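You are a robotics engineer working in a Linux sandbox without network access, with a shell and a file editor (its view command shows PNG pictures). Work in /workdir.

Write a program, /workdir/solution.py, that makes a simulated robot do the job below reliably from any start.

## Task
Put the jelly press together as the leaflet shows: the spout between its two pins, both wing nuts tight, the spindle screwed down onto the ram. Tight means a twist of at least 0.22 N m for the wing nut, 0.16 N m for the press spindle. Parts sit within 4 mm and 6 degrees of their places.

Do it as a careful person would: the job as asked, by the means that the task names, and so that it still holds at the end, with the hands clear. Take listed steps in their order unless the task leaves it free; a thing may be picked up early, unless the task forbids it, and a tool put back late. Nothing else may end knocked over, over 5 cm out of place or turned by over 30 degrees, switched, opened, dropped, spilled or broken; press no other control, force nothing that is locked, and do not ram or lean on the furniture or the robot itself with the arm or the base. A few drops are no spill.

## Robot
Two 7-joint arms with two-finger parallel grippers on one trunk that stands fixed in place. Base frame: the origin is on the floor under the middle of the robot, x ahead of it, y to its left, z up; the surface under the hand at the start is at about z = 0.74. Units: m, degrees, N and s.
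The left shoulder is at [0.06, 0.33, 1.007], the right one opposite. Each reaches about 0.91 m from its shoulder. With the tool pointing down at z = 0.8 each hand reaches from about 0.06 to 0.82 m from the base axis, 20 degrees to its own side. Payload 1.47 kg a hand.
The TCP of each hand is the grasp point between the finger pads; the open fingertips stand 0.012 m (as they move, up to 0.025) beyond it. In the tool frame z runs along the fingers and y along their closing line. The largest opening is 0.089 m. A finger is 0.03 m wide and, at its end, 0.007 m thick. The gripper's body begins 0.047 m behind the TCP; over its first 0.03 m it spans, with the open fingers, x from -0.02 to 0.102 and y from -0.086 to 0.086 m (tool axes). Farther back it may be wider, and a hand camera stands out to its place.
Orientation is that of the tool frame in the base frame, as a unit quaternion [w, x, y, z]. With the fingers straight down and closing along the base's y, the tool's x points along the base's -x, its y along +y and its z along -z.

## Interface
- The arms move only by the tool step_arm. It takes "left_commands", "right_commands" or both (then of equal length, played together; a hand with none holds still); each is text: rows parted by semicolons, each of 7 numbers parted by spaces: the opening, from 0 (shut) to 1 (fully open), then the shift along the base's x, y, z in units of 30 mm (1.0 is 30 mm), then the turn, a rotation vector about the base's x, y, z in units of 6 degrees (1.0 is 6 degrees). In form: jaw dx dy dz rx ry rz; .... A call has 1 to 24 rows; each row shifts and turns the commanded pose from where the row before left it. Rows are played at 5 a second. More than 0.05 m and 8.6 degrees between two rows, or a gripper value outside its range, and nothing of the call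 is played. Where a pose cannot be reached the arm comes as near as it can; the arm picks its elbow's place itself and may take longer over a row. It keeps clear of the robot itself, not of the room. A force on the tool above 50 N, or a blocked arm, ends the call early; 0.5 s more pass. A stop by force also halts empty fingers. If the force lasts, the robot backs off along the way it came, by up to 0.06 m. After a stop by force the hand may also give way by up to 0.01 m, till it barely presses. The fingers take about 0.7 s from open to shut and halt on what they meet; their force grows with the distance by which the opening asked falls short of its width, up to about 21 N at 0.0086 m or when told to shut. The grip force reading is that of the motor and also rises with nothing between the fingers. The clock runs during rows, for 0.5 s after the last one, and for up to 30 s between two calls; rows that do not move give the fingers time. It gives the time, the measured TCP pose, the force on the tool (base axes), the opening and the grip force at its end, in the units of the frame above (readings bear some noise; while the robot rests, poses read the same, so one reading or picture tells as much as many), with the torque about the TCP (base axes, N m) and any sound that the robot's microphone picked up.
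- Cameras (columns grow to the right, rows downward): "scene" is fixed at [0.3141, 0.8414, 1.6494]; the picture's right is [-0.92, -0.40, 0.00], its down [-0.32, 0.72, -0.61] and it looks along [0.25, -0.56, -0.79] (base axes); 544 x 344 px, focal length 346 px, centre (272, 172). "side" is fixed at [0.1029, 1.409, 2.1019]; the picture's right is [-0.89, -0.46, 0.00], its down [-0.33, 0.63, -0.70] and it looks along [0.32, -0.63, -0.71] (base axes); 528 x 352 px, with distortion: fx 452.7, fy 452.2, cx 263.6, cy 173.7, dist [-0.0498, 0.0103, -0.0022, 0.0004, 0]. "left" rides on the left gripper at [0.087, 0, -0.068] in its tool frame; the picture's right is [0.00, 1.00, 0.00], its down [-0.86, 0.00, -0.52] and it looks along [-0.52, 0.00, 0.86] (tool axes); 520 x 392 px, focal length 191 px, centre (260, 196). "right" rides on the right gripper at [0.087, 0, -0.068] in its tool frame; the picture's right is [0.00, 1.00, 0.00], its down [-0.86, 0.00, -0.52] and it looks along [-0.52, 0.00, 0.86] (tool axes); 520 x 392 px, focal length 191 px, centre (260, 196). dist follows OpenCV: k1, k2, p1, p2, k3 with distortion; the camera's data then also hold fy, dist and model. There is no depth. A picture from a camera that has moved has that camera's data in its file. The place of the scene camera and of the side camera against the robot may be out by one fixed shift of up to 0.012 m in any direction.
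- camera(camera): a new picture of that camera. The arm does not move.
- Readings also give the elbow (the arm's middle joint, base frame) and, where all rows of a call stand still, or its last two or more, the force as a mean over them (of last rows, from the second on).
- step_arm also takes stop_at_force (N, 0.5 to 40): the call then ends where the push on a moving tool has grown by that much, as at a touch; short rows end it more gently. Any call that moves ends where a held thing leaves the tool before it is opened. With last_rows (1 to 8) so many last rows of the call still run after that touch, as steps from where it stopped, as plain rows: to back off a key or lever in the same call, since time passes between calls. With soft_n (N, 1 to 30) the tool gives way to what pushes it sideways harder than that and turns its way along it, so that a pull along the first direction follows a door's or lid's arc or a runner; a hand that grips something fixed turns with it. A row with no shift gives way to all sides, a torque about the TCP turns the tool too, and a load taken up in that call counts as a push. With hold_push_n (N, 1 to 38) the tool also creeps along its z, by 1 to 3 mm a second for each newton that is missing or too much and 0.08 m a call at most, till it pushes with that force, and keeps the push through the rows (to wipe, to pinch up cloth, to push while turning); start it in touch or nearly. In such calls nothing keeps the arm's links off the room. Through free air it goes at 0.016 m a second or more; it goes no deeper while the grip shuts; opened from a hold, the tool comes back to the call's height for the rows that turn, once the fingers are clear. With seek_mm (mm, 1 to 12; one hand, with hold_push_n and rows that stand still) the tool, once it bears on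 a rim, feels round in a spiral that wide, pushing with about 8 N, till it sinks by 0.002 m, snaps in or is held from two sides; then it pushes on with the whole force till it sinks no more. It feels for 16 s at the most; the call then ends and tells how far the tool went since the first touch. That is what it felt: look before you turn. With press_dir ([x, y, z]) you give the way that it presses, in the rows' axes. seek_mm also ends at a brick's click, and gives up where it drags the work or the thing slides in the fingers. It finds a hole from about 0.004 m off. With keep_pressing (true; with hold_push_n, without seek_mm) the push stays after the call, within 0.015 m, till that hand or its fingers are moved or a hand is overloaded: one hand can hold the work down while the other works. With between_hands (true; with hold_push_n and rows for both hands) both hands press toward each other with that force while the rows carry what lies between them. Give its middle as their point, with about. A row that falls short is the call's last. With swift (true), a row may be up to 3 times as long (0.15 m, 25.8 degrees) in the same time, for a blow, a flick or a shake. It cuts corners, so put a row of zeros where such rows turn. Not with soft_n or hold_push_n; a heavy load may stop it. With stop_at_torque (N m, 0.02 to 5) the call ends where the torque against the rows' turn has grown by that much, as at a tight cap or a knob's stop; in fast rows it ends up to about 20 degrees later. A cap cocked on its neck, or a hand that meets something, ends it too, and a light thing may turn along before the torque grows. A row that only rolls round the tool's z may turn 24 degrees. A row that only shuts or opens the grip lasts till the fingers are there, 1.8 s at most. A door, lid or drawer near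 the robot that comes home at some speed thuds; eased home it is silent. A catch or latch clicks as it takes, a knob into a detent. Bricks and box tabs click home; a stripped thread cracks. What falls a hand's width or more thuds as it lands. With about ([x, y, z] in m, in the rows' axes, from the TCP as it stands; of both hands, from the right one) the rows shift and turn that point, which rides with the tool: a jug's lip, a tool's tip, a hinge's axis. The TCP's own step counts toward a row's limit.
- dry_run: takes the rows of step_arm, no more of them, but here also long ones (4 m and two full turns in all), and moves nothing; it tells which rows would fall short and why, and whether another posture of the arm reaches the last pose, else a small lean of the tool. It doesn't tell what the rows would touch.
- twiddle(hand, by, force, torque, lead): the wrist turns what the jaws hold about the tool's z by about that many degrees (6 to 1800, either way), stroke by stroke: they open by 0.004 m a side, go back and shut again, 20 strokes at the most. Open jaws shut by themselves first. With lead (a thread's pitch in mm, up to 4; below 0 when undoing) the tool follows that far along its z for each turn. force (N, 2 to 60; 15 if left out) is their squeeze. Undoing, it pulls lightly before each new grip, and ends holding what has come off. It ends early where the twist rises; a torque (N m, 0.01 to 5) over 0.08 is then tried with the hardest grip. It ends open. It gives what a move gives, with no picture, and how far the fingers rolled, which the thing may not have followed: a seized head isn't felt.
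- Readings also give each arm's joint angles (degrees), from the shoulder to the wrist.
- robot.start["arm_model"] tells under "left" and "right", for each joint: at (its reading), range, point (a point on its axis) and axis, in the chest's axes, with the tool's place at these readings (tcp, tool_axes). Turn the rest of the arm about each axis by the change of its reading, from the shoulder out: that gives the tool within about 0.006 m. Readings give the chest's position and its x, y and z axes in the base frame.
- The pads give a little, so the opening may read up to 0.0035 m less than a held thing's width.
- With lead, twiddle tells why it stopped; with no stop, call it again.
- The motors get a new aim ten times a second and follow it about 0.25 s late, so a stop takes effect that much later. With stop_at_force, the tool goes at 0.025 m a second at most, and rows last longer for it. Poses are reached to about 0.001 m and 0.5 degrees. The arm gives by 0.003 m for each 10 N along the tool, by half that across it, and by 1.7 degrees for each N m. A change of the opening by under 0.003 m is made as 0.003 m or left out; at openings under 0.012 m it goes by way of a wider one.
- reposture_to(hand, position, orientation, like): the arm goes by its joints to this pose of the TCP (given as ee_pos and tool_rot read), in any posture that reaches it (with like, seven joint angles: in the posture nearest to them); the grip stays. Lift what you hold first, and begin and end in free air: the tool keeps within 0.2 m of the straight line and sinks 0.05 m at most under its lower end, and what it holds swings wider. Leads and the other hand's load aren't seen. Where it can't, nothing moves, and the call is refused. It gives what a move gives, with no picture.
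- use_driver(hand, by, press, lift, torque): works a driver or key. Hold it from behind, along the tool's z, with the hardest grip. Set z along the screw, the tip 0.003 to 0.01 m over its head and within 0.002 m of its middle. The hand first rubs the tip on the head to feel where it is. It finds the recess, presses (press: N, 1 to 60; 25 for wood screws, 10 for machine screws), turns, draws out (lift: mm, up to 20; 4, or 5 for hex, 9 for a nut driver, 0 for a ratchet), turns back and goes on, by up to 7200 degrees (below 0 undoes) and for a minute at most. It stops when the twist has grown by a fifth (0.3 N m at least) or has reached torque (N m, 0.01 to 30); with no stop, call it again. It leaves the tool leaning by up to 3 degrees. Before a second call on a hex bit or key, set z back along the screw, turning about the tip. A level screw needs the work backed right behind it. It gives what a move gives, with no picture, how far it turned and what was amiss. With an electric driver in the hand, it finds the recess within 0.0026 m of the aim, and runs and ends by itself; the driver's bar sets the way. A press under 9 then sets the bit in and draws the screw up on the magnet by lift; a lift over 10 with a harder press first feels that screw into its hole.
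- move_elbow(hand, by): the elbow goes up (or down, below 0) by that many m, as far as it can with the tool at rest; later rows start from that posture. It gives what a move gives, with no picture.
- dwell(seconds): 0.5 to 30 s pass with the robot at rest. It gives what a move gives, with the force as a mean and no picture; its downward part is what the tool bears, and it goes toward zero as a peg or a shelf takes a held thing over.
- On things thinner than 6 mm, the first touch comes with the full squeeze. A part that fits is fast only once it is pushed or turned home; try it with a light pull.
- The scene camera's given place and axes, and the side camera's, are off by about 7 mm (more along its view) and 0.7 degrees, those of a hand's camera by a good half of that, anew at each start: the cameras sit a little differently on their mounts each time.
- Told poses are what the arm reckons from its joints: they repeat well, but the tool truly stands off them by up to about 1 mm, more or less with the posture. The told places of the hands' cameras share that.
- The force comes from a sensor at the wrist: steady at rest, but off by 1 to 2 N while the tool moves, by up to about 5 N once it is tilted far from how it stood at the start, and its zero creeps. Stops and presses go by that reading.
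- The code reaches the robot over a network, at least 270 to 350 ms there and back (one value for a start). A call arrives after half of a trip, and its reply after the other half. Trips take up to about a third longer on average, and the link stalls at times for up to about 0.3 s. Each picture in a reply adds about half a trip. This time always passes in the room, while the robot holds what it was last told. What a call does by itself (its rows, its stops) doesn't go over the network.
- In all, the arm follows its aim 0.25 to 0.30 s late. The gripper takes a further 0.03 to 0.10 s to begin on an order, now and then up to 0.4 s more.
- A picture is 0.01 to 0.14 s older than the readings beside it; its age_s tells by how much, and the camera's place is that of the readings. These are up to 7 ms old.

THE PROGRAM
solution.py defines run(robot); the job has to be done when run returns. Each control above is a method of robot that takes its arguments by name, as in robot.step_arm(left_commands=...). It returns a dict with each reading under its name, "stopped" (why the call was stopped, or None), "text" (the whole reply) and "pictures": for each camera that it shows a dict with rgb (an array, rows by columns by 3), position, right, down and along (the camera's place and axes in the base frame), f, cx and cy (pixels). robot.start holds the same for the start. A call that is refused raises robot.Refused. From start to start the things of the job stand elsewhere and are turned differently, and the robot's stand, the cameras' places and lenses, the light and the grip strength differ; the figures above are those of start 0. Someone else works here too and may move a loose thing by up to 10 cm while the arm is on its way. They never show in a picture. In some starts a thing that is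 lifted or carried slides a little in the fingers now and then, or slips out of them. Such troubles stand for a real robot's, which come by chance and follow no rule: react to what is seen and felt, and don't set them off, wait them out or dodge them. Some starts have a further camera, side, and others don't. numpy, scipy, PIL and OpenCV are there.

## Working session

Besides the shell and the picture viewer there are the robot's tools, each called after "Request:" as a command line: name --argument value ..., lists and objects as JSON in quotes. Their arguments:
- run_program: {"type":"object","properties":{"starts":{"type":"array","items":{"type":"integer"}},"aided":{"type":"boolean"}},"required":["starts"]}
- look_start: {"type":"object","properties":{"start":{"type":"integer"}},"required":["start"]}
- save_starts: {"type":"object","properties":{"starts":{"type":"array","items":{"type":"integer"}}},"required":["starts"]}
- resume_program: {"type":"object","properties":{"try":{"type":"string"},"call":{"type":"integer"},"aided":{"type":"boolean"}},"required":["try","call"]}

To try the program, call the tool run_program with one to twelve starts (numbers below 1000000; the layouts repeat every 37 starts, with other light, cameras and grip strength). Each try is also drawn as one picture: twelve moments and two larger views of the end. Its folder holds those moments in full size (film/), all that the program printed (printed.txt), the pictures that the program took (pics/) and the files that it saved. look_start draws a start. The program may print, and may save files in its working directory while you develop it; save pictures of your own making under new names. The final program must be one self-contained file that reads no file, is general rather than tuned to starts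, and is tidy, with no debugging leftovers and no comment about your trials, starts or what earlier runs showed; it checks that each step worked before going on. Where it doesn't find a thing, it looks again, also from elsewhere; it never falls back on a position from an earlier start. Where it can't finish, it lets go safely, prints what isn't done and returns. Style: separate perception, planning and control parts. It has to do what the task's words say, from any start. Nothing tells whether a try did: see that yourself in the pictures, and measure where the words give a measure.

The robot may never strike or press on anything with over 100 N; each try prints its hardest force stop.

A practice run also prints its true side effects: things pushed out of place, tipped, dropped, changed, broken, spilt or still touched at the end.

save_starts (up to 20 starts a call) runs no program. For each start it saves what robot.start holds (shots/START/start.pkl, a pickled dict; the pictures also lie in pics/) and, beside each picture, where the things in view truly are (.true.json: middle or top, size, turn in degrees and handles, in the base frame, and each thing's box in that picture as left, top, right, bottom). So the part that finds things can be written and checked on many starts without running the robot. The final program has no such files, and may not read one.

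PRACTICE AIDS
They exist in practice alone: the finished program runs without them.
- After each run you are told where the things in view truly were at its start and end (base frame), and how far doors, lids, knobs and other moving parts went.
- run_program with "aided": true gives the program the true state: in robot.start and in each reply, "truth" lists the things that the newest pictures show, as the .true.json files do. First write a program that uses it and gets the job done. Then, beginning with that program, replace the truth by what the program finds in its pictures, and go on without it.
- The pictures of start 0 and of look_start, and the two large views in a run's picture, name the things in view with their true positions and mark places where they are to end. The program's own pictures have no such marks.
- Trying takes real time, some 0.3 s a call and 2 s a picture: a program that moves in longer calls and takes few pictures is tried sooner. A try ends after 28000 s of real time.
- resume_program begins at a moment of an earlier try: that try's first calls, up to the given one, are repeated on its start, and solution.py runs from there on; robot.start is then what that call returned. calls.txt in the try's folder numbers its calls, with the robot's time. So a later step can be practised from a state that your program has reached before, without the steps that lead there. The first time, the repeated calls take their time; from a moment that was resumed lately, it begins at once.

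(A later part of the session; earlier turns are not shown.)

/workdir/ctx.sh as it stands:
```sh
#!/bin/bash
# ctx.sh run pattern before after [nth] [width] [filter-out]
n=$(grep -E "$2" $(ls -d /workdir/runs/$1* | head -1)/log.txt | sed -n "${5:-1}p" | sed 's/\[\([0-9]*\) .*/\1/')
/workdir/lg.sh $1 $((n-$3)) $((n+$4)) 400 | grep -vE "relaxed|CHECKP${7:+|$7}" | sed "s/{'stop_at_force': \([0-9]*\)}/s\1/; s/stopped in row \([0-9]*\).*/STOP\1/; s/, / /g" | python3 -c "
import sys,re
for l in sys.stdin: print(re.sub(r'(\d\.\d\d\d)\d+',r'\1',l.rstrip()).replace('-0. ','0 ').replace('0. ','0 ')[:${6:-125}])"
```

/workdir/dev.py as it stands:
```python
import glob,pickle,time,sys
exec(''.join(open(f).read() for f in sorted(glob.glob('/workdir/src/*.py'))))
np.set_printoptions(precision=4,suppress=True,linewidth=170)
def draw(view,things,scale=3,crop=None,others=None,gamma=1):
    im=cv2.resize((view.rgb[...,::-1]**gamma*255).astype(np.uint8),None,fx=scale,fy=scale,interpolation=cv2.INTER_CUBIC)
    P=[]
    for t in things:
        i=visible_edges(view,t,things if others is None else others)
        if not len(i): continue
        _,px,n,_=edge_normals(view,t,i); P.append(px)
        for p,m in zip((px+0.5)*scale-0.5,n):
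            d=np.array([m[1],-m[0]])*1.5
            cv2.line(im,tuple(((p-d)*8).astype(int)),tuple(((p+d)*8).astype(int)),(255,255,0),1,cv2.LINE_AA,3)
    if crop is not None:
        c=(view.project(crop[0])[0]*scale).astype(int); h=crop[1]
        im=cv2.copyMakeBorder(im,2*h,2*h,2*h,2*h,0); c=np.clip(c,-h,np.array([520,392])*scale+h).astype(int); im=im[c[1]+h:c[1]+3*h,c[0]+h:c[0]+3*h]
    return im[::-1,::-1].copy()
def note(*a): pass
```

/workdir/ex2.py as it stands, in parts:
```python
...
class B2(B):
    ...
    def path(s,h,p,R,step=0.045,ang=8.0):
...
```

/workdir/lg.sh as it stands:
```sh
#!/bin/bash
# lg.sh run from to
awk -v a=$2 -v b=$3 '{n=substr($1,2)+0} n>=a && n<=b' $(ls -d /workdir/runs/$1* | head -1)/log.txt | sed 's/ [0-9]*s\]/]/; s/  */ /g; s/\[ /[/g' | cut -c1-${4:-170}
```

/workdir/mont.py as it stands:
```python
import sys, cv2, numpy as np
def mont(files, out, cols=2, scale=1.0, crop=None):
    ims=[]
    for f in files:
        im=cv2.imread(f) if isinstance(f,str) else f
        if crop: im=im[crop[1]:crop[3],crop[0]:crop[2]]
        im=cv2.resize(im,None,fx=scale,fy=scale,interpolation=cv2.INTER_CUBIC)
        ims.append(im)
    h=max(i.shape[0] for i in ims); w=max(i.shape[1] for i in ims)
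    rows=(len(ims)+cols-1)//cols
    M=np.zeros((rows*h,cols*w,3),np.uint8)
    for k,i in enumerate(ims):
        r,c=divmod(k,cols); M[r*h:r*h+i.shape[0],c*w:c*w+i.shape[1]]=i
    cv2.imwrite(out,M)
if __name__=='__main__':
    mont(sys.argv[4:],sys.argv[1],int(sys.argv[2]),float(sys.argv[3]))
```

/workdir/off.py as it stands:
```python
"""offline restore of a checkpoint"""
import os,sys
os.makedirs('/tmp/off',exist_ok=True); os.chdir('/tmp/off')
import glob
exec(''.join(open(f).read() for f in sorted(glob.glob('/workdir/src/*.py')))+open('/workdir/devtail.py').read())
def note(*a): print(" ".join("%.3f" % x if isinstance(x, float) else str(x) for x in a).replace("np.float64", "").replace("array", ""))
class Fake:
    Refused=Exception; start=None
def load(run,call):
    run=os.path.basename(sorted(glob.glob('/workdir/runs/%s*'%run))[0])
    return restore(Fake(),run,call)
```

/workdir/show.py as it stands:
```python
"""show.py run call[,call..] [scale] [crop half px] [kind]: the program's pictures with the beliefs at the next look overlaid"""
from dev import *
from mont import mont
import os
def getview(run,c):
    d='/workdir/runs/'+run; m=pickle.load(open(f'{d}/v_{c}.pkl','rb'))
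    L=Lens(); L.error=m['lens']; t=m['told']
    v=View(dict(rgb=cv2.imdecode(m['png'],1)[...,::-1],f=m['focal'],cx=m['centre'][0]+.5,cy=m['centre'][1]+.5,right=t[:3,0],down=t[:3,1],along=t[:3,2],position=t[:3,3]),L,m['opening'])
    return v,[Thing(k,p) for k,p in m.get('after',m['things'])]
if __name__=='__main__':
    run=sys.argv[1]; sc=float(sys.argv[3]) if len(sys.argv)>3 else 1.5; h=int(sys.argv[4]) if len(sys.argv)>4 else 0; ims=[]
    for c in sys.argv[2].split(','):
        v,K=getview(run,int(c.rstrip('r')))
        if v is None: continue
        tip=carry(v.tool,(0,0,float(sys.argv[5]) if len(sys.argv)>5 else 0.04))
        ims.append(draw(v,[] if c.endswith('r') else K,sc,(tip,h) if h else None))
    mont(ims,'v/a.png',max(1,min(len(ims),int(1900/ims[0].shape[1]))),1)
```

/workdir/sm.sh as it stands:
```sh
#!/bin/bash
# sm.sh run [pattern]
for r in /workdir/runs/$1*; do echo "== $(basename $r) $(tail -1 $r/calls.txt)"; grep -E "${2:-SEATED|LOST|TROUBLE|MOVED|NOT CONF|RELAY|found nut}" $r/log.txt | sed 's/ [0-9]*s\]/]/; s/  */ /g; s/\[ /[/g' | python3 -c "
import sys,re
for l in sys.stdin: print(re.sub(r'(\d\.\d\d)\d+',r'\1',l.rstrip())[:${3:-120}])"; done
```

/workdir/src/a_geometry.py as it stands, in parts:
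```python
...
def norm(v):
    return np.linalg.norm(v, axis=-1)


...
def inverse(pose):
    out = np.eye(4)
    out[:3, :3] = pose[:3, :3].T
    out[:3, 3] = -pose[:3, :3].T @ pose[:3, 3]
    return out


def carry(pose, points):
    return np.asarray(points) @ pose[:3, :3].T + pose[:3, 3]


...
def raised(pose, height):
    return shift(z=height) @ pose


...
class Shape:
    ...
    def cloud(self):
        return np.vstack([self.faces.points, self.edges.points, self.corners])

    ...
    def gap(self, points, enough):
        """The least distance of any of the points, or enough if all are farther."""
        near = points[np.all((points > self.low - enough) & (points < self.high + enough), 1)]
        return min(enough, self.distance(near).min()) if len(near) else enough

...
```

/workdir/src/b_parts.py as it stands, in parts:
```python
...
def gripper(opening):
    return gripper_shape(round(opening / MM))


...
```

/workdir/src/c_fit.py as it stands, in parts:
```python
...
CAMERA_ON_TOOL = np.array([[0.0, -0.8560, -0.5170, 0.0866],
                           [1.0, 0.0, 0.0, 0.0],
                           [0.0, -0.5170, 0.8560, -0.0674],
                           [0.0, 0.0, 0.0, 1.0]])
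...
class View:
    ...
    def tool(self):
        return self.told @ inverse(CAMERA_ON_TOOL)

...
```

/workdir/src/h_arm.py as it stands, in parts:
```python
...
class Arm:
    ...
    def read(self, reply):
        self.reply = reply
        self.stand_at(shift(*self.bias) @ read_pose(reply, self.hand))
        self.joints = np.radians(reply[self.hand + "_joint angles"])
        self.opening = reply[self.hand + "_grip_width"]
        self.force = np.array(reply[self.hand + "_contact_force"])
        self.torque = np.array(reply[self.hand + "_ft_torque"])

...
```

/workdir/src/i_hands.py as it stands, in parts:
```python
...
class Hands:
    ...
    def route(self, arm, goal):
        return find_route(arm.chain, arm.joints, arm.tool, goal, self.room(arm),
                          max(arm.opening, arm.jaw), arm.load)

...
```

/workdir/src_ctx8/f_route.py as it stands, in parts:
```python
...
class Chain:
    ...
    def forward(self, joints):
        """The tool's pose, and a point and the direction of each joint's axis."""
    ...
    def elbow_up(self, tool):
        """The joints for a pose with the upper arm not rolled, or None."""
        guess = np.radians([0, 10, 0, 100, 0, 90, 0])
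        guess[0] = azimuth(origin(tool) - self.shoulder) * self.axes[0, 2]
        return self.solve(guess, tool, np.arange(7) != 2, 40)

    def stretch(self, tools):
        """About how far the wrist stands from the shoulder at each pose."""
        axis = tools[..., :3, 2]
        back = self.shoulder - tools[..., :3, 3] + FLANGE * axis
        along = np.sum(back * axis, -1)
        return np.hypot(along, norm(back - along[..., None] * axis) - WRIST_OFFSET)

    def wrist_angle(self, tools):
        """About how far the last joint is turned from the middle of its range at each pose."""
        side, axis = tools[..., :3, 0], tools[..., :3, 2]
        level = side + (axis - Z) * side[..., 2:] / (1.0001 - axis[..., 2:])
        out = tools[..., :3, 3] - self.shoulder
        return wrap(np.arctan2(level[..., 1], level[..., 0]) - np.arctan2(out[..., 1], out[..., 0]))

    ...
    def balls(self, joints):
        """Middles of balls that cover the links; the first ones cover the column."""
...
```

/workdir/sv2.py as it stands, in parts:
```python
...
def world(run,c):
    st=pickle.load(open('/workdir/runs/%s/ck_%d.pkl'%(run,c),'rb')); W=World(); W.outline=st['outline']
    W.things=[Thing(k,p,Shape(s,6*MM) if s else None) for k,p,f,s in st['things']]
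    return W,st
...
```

View /workdir/v/a.png

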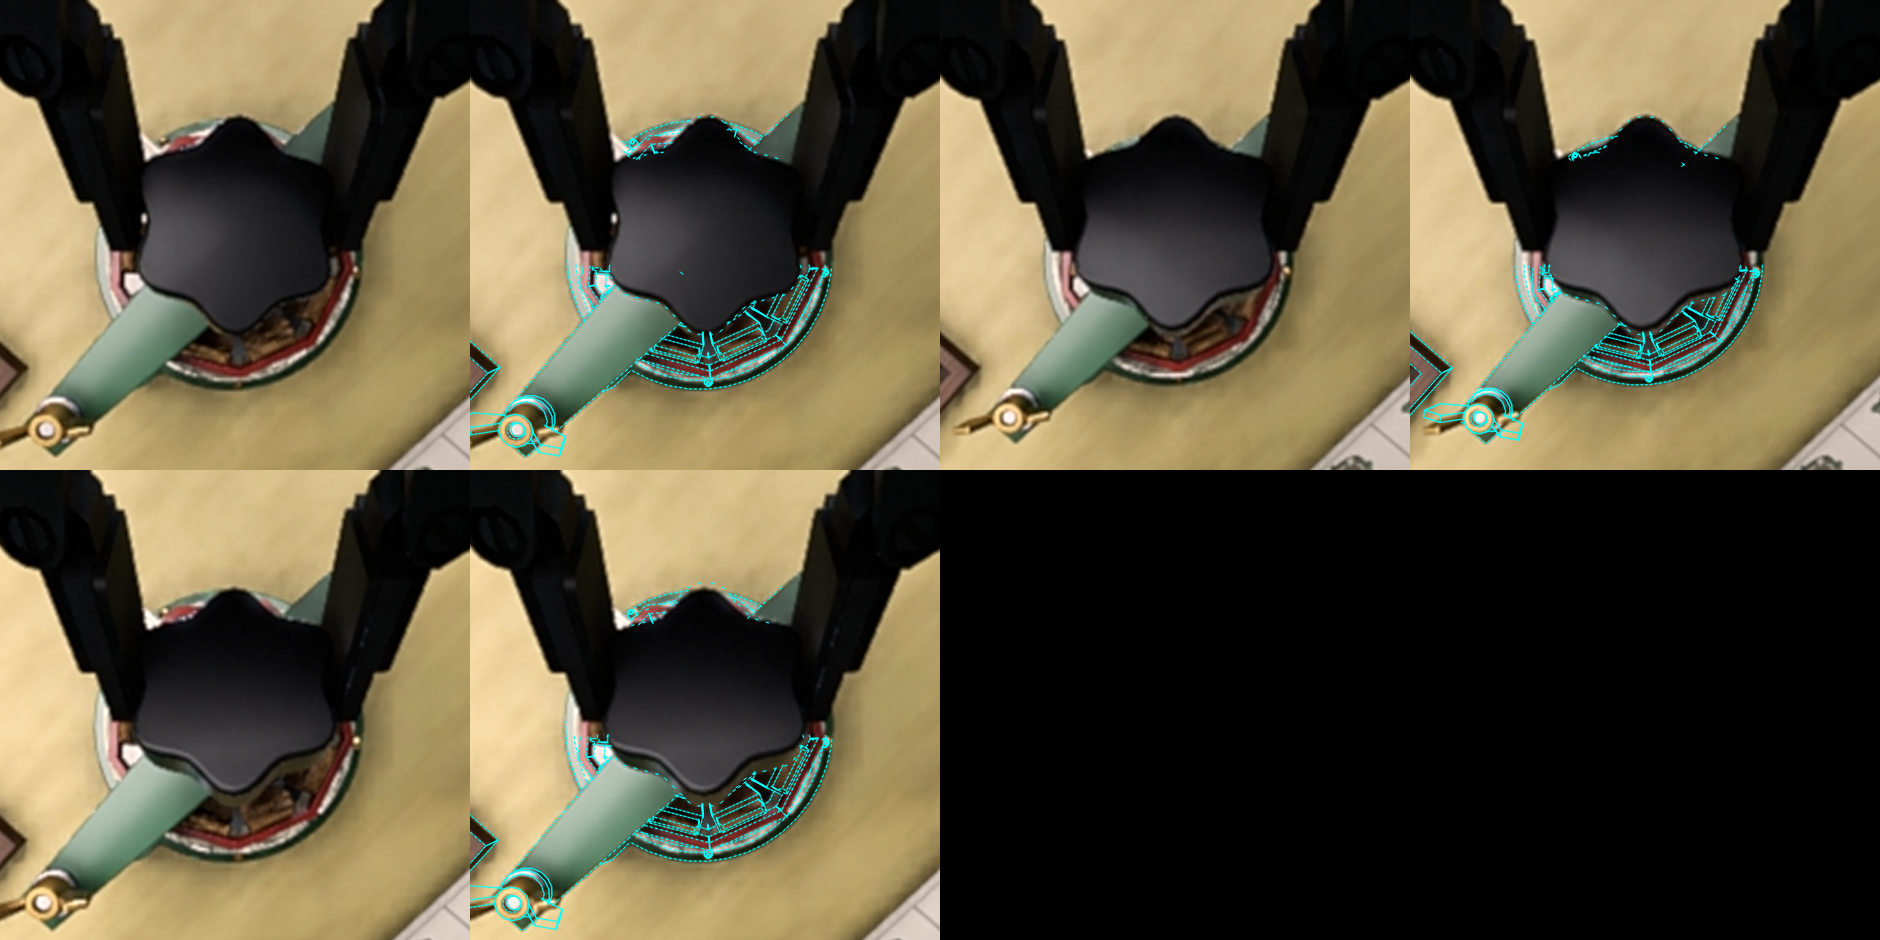

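```bash
cd /workdir && for n in 1 2 3; do ./ctx.sh 038_start270 "nut slipped" 6 0 $n 150 "confirm|off"; echo; done; ./sm.sh 038_start270 "TAKE.*nut" 150; ./ctx.sh 038_start276 "spindle slipped" 6 0 1 150 "confirm|off"
```

```text
[590] . l 3x[-0.1 0.3 -4. -0.1 -0.1 0.2] p [363.2 -236.6 794.7] F [0.0 -0.2 -0.5] T [0.03 0.01 0.01] w24.9 g0
[591] . l 6x[-0.1 0.5 -17.4 0 0 0.2] {'stop_at_force': np.int64(6)} p [363.4 -235.7 777.6] F [0.0 -0.1 -0.6] T [0.02 0.01 0.01] w24.9 g0
[592] . l 3x[0 0 0 0 0 0.] p [363.4 -235.7 777.6] F [0.1 -0.2 -0.6] T [0.03 0.02 0.01] w4.1 g27
[593] . l 9x[0 0 30 0 0 0.] s8 p [363.3 -236.2 807.2] F [0.0 -0.3 -1.0] T [0.04 0.02 0.0] w4.1 g25
[594] inhand nut 0.530 0.540 [0 0 -0.] [0 0 -0.]
[595] . l 22x[73.2 410.3 188.4 0 -0.1 77.8] p [379.7 -142.2 996. ] F [0.1 0.0 -0.7] T [0.01 0.03 0.0] w0.0 g22 STOP13
[595] LOST the nut slipped out of the fingers

[767] . l 3x[0.5 0.1 -4.2 0 0.3 0.1] p [366. -230.3 794.6] F [0.2 -0.3 -1.0] T [0.05 0.04 0.02] w25.5 g0
[768] . l 6x[0.1 0.4 -17.5 0 -0.1 0.3] {'stop_at_force': np.int64(6)} p [365.9 -229.8 777.9] F [0.2 -0.3 -1.1] T [0.04 0.04 0.01] w25.5 g0
[769] . l 3x[0 0 0 0 0 0.] p [366. -229.8 778. ] F [0.3 -0.4 -1.0] T [0.06 0.05 0.01] w4.1 g26
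[770] . l 9x[0 0 30 0 0 0.] s8 p [366.7 -229.9 807.1] F [0.1 -0.4 -1.4] T [0.05 0.02 0.01] w4.1 g26
[771] inhand nut 0.330 0.350 [0 0 -0.] [0 0 -0.]
[772] . l 22x[128.7 220.8 189.5 0.2 -0.1 89.8] p [409.5 -155.8 997.1] F [0.1 -0.4 -1.1] T [0.06 0.01 0.01] w0.0 g22 STOP15
[772] LOST the nut slipped out of the fingers

[791] . l 18x[-0.7 -0.6 -281.7 0.2 0.1 -0.3] p [395.5 -190.1 798.9] F [0.4 -0.4 -0.9] T [0.05 0.06 0.02] w25.5 g0
[793] . l 3x[0.6 -0.2 -4.1 -0.2 0.3 0 ] p [396.9 -190.5 795.2] F [0.2 -0.5 -0.9] T [0.06 0.03 0.01] w25.5 g0
[794] . l 6x[-0.8 0.2 -17.9 0.1 -0.3 0.2] {'stop_at_force': np.int64(6)} p [395.9 -189.7 777. ] F [0.4 -0.4 -1.0] T [0.05 0.07 0.02] w25.5 g0
[795] . l 3x[0 0 0 0 0 0.] p [396.2 -190.1 778.2] F [0.1 -0.1 1.5] T [0.05 0.04 0.01] w4.1 g26
[796] . l 9x[0 0 30 0 0 0.] s8 p [395.3 -190 806.7] F [0.2 -0.5 -1.1] T [0.06 0.05 0.02] w0.0 g23 STOP9
[796] LOST the nut slipped out of the fingers

== 038_start270 1039 2537.0 s step_arm
[542] TAKE left nut [0.32 -0.11 0.75] tilt 97 lean 35 width 0.04 opening 0.05
[584] TAKE left nut [0.36 -0.23 0.75] tilt 0 lean 0 width 0.00 opening 0.02
[618] TAKE left nut [0.36 -0.22 0.75] tilt 0 lean 0 width 0.00 opening 0.02
[724] TAKE right nut [0.27 -0.11 0.74] tilt 99 lean 35 width 0.04 opening 0.06
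[761] TAKE left nut [0.36 -0.22 0.75] tilt 0 lean 0 width 0.00 opening 0.02
[787] TAKE left nut [0.39 -0.19 0.75] tilt 0 lean 0 width 0.00 opening 0.02
[814] TAKE right nut [0.37 -0.17 0.74] tilt 101 lean 35 width 0.04 opening 0.05
[846] TAKE left nut [0.39 -0.23 0.75] tilt 0 lean 0 width 0.00 opening 0.02
[904] inhand spindle 0.270 0.280 [0.1 0 0.1] [0 0 -0.]
[905] . l 3x[0.9 1.1 0 -0.3 -0.2 0.2] p [636.3 111.7 1011.2] F [-0.5 1.7 -0.3] T [-0.26 0.0 -0.12] w53.6 g23
[906] . l 6x[0.2 -1. -15.8 0.1 0.2 -0.2] s4 p [635.8 110.3 997. ] F [-0.6 1.8 3.1] T [-0.14 0.0 -0.11] w53.6 g23
[907] inhand spindle 0.260 0.270 [0.1 0 0 ] [0 0 -0.]
[908] . l 3x[1. 0.9 -1.7 -0.4 -0.2 0.3] s4 p [636.6 110.6 996.9] F [-2.5 2.1 6.2] T [-0.06 0.06 -0.1] w53.6 g23
[909] . l 16x[0 0 -14. 0 0 0.] s3 p [636.7 111.5 997.1] F [-0.7 1.9 1.4] T [-0.16 -0.04 -0.16] w53.6 g23 STOP4
[909] LEFT 8.756
[910] . l 3x[0 0 0 0 0 0.] {'hold_push_n': 6 'seek_mm': 4 'press_dir': [-0.0 -0.0 -1.0]} p [632.2 109.5 991.4] F [-0.8 1.7 0.1] T [-0.16 -0.04 -0.16] 
[910] LOST the spindle slipped out of the fingers
```

```bash
cd /workdir && export OMP_NUM_THREADS=1 && ./ctx.sh 038_start276 "spindle slipped" 26 -6 1 150 "off" ; python show.py 038_start276 893r,893,898r,898,904r,904 2.2 235 0.03
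```

```text
[884] . r 10x[6.1 -8.3 -0.8 -0.3 -0.2 -59.3] p [700.8 -108.4 980.8] F [0.6 -1.1 -0.8] T [0.17 0.06 0.03] w88.8 g0
[885] recheck rack 0.590 0.610 [0.377 0.376 0 ]
[885] recheck stave 0.470 0.610 [0.238 -1.519 0.603]
[885] recheck stave 0.390 0.580 [1.63 -1.818 1.328]
[885] recheck stave 0.260 0.330 [-4.047 8.402 1.427]
[885] recheck stave 0.210 0.300 [-7.953 -11.631 -0.936]
[885] found spindle [((0.66) ([0.696 -0.089 0.764]) 90)]
[886] . r 22x[-400.1 -442.7 100.2 -0.2 -0.2 109.8] p [300.9 -550.3 1080.9] F [0.5 -1.0 -0.5] T [0.16 0.02 0.04] w88.8 g0
[887] . r 2x[-0.2 -0.8 0.1 -0.2 0.4 -0.1] p [301.2 -550.6 1081.4] F [0.7 -0.9 -0.4] T [0.15 0.08 0.02] w88.8 g0
[888] . r 4x[0 0 0 0 0 0.] p [301.2 -550.6 1081.4] F [0.6 -1.0 -0.6] T [0.15 0.06 0.02] w88.8 g0
[889] . r reposture_to {'position': [0.301 -0.550 1.081] 'orientation': [-0.001 0.906 0.423 -0.002] 'like': [-42.225 -29.488 0.0 125.753 -0.173 83.932
[889] TAKE left spindle [0.696 -0.089 0.764] tilt 90 lean 35 width 0.052 opening 0.074
[890] . l 23x[381.3 -595.5 0 -35.2 -11.9 -37.3] p [681.3 -46.3 1080.2] F [1.1 1.3 2.5] T [0.04 0.12 -0.1] w73.6 g0
[891] confirm spindle 0.550 [0.046 -0.245 0 ] 0.550 [0.107 -0.385 0 ] [0 0 -0.215]
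[892] . l 16x[14.6 -9. -256.6 0.1 -0.2 -0.1] p [695.4 -55.3 823.1] F [0.6 1.4 2.3] T [0.03 0.08 -0.06] w73.6 g0
[893] confirm spindle 0.380 [0.215 -0.392 0 ] 0.500 [0.449 -1.317 0 ] [0 0 0.332]
[894] . l 3x[0.6 -1.7 -4.7 -0.2 0.4 0.4] p [696.4 -56.7 818.9] F [0.6 1.4 2.2] T [0.01 0.08 -0.05] w73.6 g0
[895] . l 11x[-0.4 -0.2 -40.4 0.2 -0.3 -0.2] {'stop_at_force': np.int64(6)} p [700.8 -57.6 790.2] F [0.4 1.4 2.0] T [-0.01 0.05 -0.06] w73.6 g0
[896] . l 3x[0 0 0 0 0 0.] p [699.7 -58.2 790.3] F [0.1 1.8 8.0] T [0.02 0.02 -0.06] w53.6 g23
[897] . l 9x[0 0 30 0 0 0.] s8 p [696.4 -56.8 808.6] F [0.6 1.5 1.0] T [0.0 0.07 -0.06] w53.6 g23
[898] inhand spindle 0.180 0.310 [-5.2 0 7.9] [0 0.9 0 ] MOVED
[899] . l 22x[-56. 152.6 211. 82.5 -13.4 -9.9] p [640.4 95.3 1019.8] F [-0.9 1.5 -0.4] T [-0.23 -0.05 -0.14] w53.6 g23
[900] . l 2x[-5.1 14.3 -0.2 8. -0.2 -0.1] p [635.3 109.7 1018.3] F [-0.8 1.9 -0.5] T [-0.23 -0.02 -0.16] w53.6 g23
[901] inhand spindle 0.270 0.280 [0.1 0 0 ] [0 0 -0.]
[901] confirm yoke 0.380 [0.088 -0.059 0 ] 0.370 [0.785 -0.162 -0.233] [0 0 0.155]
[902] . l 3x[0.3 0.8 0 -0.4 -0.1 -0.3] p [635.9 110.7 1018.9] F [-0.7 1.8 -0.5] T [-0.23 -0.01 -0.14] w53.6 g23
[903] . l 4x[-0.3 -0.2 -7.4 0.5 0.2 -0.2] s4 p [635.6 109.6 1011.4] F [-0.9 2.0 -0.2] T [-0.28 -0.02 -0.16] w53.6 g22
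[904] inhand spindle 0.270 0.280 [0.1 0 0.1] [0 0 -0.]
[904] confirm yoke 0.350 [0.386 -0.429 -0.005] 0.400 [0.948 0.253 -0.721] [0 0 0.023]
```

```bash
cd /workdir && cat src/f_route.py; sed -n 890,897p runs/038_start276/calls.txt | cut -c1-300; ls runs/038_start276 | grep -v "^v_\|^ck_"
```

```text
# =============================================================================================
# Planning: reach, clearance and routes
# =============================================================================================

LONGEST_ARM = 0.642       # from shoulder to wrist, with the elbow still a little bent
FLANGE = 0.247            # from the TCP back to the level of the wrist joint
WRIST_OFFSET = 0.076      # from the tool's axis to the wrist joint
ROW_SHIFT, ROW_TURN = 0.035, 8 * DEG
OVER_LOOSE_THINGS = TABLE + 0.115
BERTH = 0.02              # clearance kept while crossing the table

Load = namedtuple("Load", "shape pose")               # a held part; its pose is in the tool's frame
Route = namedtuple("Route", "across down joints")


class Chain:
    """The joints of one arm."""

    def __init__(self, model, chest):
        self.zero, self.limits = np.radians(model["at"]), np.radians(model["range"])
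        self.points = carry(chest, model["point"])
        self.axes = unit(np.array(model["axis"]) @ chest[:3, :3].T)
        self.shoulder = self.points[0]
        self.tool = chest @ shift(*model["tcp"])
        self.tool[:3, :3] = chest[:3, :3] @ np.array(model["tool_axes"]).T
        quarter, half = (np.array([turned_about(p, a * angle)
                                   for p, a in zip(self.points, self.axes)])
                         for angle in (np.pi / 2, np.pi))
        self.fixed = (np.eye(4) + half) / 2
        self.cosine, self.sine = np.eye(4) - self.fixed, quarter - self.fixed

    def forward(self, joints):
        """The tool's pose, and a point and the direction of each joint's axis."""
        angles = (joints - self.zero)[:, None, None]
        frames = np.array(list(itertools.accumulate(
            self.fixed + np.cos(angles) * self.cosine + np.sin(angles) * self.sine, np.matmul)))
        points, axes = (np.einsum("nij,nj->ni", frames[:, :3, :3], v)
                        for v in (self.points, self.axes))
        return frames[-1] @ self.tool, points + frames[:, :3, 3], axes

    def solve(self, joints, tool, moving=np.ones(7), rounds=12):
        """The joints that the least motion leads to for this pose, or None."""
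        for _ in range(rounds):
            now, points, axes = self.forward(joints)
            error = np.r_[origin(tool) - origin(now), turn_vector(tool @ inverse(now))]
            if norm(error) < 1e-3:
                inside = np.all(np.abs(joints - self.limits.mean(1))
                                < np.ptp(self.limits, axis=1) / 2 - 3 * DEG)
                return joints if inside else None
            slopes = np.hstack([np.cross(axes, origin(now) - points), axes]) * moving[:, None]
            step = slopes @ np.linalg.solve(slopes.T @ slopes + 1e-4 * np.eye(6), error)
            joints = joints + step * min(1, 0.3 / np.abs(step).max())
        return None

    def elbow_up(self, tool):
        """The joints for a pose with the upper arm not rolled, or None."""
        guess = np.radians([0, 10, 0, 100, 0, 90, 0])
        guess[0] = azimuth(origin(tool) - self.shoulder) * self.axes[0, 2]
        return self.solve(guess, tool, np.arange(7) != 2, 40)

    def stretch(self, tools):
        """About how far the wrist stands from the shoulder at each pose."""
        axis = tools[..., :3, 2]
        back = self.shoulder - tools[..., :3, 3] + FLANGE * axis
        along = np.sum(back * axis, -1)
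        return np.hypot(along, norm(back - along[..., None] * axis) - WRIST_OFFSET)

    def wrist_angle(self, tools):
        """About how far the last joint is turned from the middle of its range at each pose."""
        side, axis = tools[..., :3, 0], tools[..., :3, 2]
        level = side + (axis - Z) * side[..., 2:] / (1.0001 - axis[..., 2:])
        out = tools[..., :3, 3] - self.shoulder
        return wrap(np.arctan2(level[..., 1], level[..., 0]) - np.arctan2(out[..., 1], out[..., 0]))

    def effort(self, tools):
        """How awkward each pose is for the arm; infinite if it is out of reach."""
        lean, stretch, wrist = lean_of(tools), self.stretch(tools), abs(self.wrist_angle(tools))
        cost = lean + 10 * np.maximum(stretch - 0.61, 0) + np.maximum(wrist - 125 * DEG, 0)
        return np.where((lean < 58 * DEG) & (stretch < LONGEST_ARM) & (wrist < 155 * DEG),
                        cost, np.inf)

    def pulled_in(self, tool):
        """The pose, drawn level toward the shoulder till it is within reach."""
        inward = unit((self.shoulder - origin(tool)) * (1, 1, 0))
        for _ in range(20):
            excess = self.stretch(tool) - LONGEST_ARM
            if excess < 0.1 * MM:
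                break
            tool = shift(*inward * excess) @ tool
        return tool

    def balls(self, joints):
        """Middles of balls that cover the links; the first ones cover the column."""
        tool, points, _ = self.forward(joints)
        bones = [self.shoulder - 0.26 * Z, *points[[0, 2, 3, 4]],
                 origin(tool) - FLANGE * tool[:3, 2]]
        return np.vstack([np.linspace(a, b, n) for a, b, n in
                          zip(bones, bones[1:], (7, 7, 2, 9, 3))])


class Room:
    """What a moving hand must keep clear of: points on things, and balls on the robot."""

    LINK = 0.06

    def __init__(self, points, robot_balls=()):
        self.points = np.reshape(points, (-1, 3))
        self.balls = np.reshape(robot_balls, (-1, 3))
        self.tree = cKDTree(self.points)

    def gap(self, shape, pose, enough=BERTH):
        """The clearance of a body from the things, the table aside."""
        near = self.tree.query_ball_point(carry(pose, shape.middle), shape.radius + enough,
                                          return_sorted=False)
        gap = shape.gap(carry(inverse(pose), self.points[near]), enough)
        return min(gap, shape.gap(carry(inverse(pose), self.balls), enough + self.LINK) - self.LINK)

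    def hand_gap(self, tool, opening, load=None, enough=BERTH):
        gap = self.gap(gripper(opening), tool, enough)
        return min(gap, self.gap(load.shape, tool @ load.pose, enough)) if load else gap

    def links_clear(self, balls):
        """Whether an arm's moving links are clear of the table, the things and the robot."""
        balls = balls[14:]
        others = norm(balls[:, None] - self.balls[7:]).min(initial=1) - 2 * self.LINK
        things = self.tree.query(balls, distance_upper_bound=0.1)[0].min() - self.LINK
        return min(others, things, balls[:, 2].min() - self.LINK - TABLE) > 0.005


def lowest(tool, opening, load=None):
    """The height of the lowest point of a hand and what it holds."""
    low = carry(tool, gripper(opening).corners)[:, 2].min()
    return min(low, carry(tool @ load.pose, load.shape.corners)[:, 2].min()) if load else low


def glide(start, end, spin=None, when=(0, 1), step=ROW_SHIFT):
    """Tool poses along a line, turning by spin about the vertical over a part of the way."""
    (yaw, lean), (last_yaw, last_lean) = yaw_and_lean(start), yaw_and_lean(end)
    spin = wrap(last_yaw - yaw) if spin is None else spin
    moves = norm(origin(end) - origin(start)) / step
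    turns = 1.05 * np.hypot(spin, norm(last_lean - lean)) / ROW_TURN
    knots = np.unique([0, *when, 1])
    poses = []
    for a, b in zip(knots, knots[1:]):
        count = max(moves * (b - a), turns if a == when[0] else 0, 1e-6)
        for t in np.linspace(a, b, int(np.ceil(count)) + 1)[1:]:
            share = np.interp(t, when, (0, 1))
            poses.append(tool_pose(origin(start) + t * (origin(end) - origin(start)),
                                   yaw + share * spin, lean + share * (last_lean - lean)))
    return poses


def follow(chain, joints, poses, room):
    """The joints at the end of a way, or None if the arm can't go it."""
    for pose in poses:
        joints = chain.solve(joints, pose)
        if joints is None or not room.links_clear(chain.balls(joints)):
            return None
    return joints


def find_route(chain, joints, start, goal, room, opening, load=None):
    """A route that leads up, across and down to the goal; or None."""
    def column(foot, height):
        line = glide(foot, raised(foot, height - foot[2, 3]), step=0.02)
        return [foot] + [chain.pulled_in(pose) for pose in line]

    def clear(poses, margin):
        return all(room.hand_gap(pose, opening, load, margin + MM) >= margin for pose in poses)

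    margins = [min(most, room.hand_gap(end, opening, load) - slack)
               for end, most, slack in ((start, 0, 2 * MM), (goal, 3 * MM, 0.7 * MM))]
    base = max(end[2, 3] + max(0, OVER_LOOSE_THINGS - lowest(end, opening, load))
               for end in (start, goal))
    spin = wrap(yaw_and_lean(goal)[0] - yaw_and_lean(start)[0])
    for height in base + np.array([0, 0.02, 0.045, 0.07, 0.1, 0.14, 0.18, 0.23]):
        up, down = column(start, height), column(goal, height)[::-1]
        if not (clear(up, margins[0]) and clear(down, margins[1])):
            continue
        for way, when in itertools.product((spin, spin - np.copysign(2 * np.pi, spin)),
                                           ((0, 1), (0.5, 1), (0, 0.5))):
            across = [chain.pulled_in(pose) for pose in glide(up[-1], down[0], way, when)]
            if min(lowest(pose, opening, load) for pose in across) < OVER_LOOSE_THINGS - 0.01:
                continue
            if clear(across, BERTH - MM):
                end = follow(chain, joints, up[1:] + across + down[1:], room)
                if end is not None:
                    return Route(up[1:] + across, down[1:], end)
    return None
890 2040.2 s step_arm
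891 2040.6 s camera
892 2045.0 s step_arm
893 2045.3 s camera
894 2047.0 s step_arm
895 2050.1 s step_arm
896 2052.0 s step_arm
897 2054.7 s step_arm
calls.txt
film
film.png
log.txt
pics
printed.txt
solution.py
```

```bash
cd /workdir && export OMP_NUM_THREADS=1 && ls runs/038_start276/ck_* | sort -V | tail -4; cat > /tmp/a.py <<'E'
exec(open('/workdir/off.py').read())
j=load('038_start276',886) if os.path.exists('/workdir/runs/038_start276/ck_886.pkl') else None
import glob
for c in (885,889,910):
    if os.path.exists('/workdir/runs/038_start276/ck_%d.pkl'%c):
        j=load('038_start276',c); a=j.arms['left']; print(c,np.degrees(a.joints)); print(np.degrees(a.chain.limits).T)
m=pickle.load(open('/workdir/runs/038_start276/v_893.pkl','rb')); tool=m['told']@inverse(CAMERA_ON_TOOL)
ch=a.chain
for dz in (0,.02,.033,.045):
    t=raised(tool,-dz); q=ch.elbow_up(t); print(dz,ch.stretch(t),None if q is None else np.degrees(q), np.degrees(ch.wrist_angle(t)))
E
python /tmp/a.py; ls runs/038_start276/film | head -20; ./lg.sh 038_start276 895 897 400
```

```text
runs/038_start276/ck_760.pkl
runs/038_start276/ck_854.pkl
runs/038_start276/ck_885.pkl
runs/038_start276/ck_910.pkl
885 [-18.8 -31.6 -17.4 125.9  -9.3  84.7 -83. ]
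[[-175. -116. -175.   -3. -175.  -95. -175.]
 [ 175.  118.  175.  181.  175.  178.  175.]]
910 [ 50.1  43.5 -17.9  65.6 -39.8  92.2 -67.3]
[[-175. -116. -175.   -3. -175.  -95. -175.]
 [ 175.  118.  175.  181.  175.  178.  175.]]
0 0.605832399100229 [ 23.568  56.316   0.     63.025  40.863  52.749 -89.744] -58.967126125673516
0.02 0.605973841379661 [ 23.694  58.158   0.     62.92   41.737  51.363 -91.075] -58.967126125673516
0.033 0.606407690676848 [ 23.768  59.537   0.     62.52   42.304  50.612 -91.894] -58.967126125673516
0.045 0.6070466329343029 [ 23.836  60.81    0.     62.151  42.813  49.908 -92.634] -58.967126125673516
00_0s.png
01_46s.png
02_132s.png
03_219s.png
04_340s.png
05_530s.png
06_812s.png
07_1008s.png
08_1250s.png
09_1543s.png
10_1901s.png
11_2265s.png
[895] . l 11x[-0.4 -0.2 -40.4 0.2 -0.3 -0.2] {'stop_at_force': np.int64(6)} p [700.8 -57.6 790.2] F [0.4, 1.4, 2.0] T [-0.01, 0.05, -0.06] w73.6 g0 
[896] . l 3x[0. 0. 0. 0. 0. 0.] p [699.7 -58.2 790.3] F [0.1, 1.8, 8.0] T [0.02, 0.02, -0.06] w53.6 g23 
[897] . l 9x[0. 0. 30. 0. 0. 0.] {'stop_at_force': 8} p [696.4 -56.8 808.6] F [0.6, 1.5, 1.0] T [0.0, 0.07, -0.06] w53.6 g23 
```

```bash
cd /workdir && export OMP_NUM_THREADS=1 && cat > /tmp/a.py <<'E'
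exec(open('/workdir/off.py').read())
j=load('038_start276',885); a=j.arms['left']; ch=a.chain
m=pickle.load(open('/workdir/runs/038_start276/v_893.pkl','rb')); tool=m['told']@inverse(CAMERA_ON_TOOL)
tool[:3,3]=(.7008,-.0576,.790)
r=j.route(a,tool); q=r.joints; print(np.degrees(q))
t,pts,ax=ch.forward(q); print('joint points in tool frame'); print((carry(inverse(t),pts)*1e3).round(), (ax@t[:3,:3]).round(2))
B=ch.balls(q)
for th in j.world.things:
    d=norm(th.cloud[:,None]-B[14:]); 
    if d.min()<.1:
        i=np.unravel_index(d.argmin(),d.shape); print(th.kind,round(d.min()*1e3),'ball',i[1]+14,(carry(inverse(t),th.cloud[i[0]])*1e3).round(), 'gripper gap',round(gripper(.074).gap(carry(inverse(t),th.cloud),.05)*1e3,1))
E
python /tmp/a.py
```

```text
[ 16.163  61.569  13.835  61.057  27.359  47.577 -85.564]
joint points in tool frame
[[-192.  639. -402.]
 [-192.  639. -402.]
 [ -54.  391. -475.]
 [ -65.  371. -427.]
 [  -6.   76. -247.]
 [  -6.   76. -247.]
 [   0.    0. -150.]] [[-0.57  0.01  0.82]
 [-0.79 -0.28 -0.55]
 [-0.47  0.85  0.25]
 [-0.86 -0.38 -0.34]
 [-0.06  0.74 -0.67]
 [-1.   -0.08  0.  ]
 [-0.    0.   -1.  ]]
stand 90 ball 22 [ -86.  163. -231.] gripper gap 35.3
yoke 82 ball 24 [ -80.   57. -217.] gripper gap 39.9
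nut 79 ball 22 [ -71.  159. -232.] gripper gap 50.0
nut 95 ball 27 [ -66.  -66. -230.] gripper gap 49.7
```

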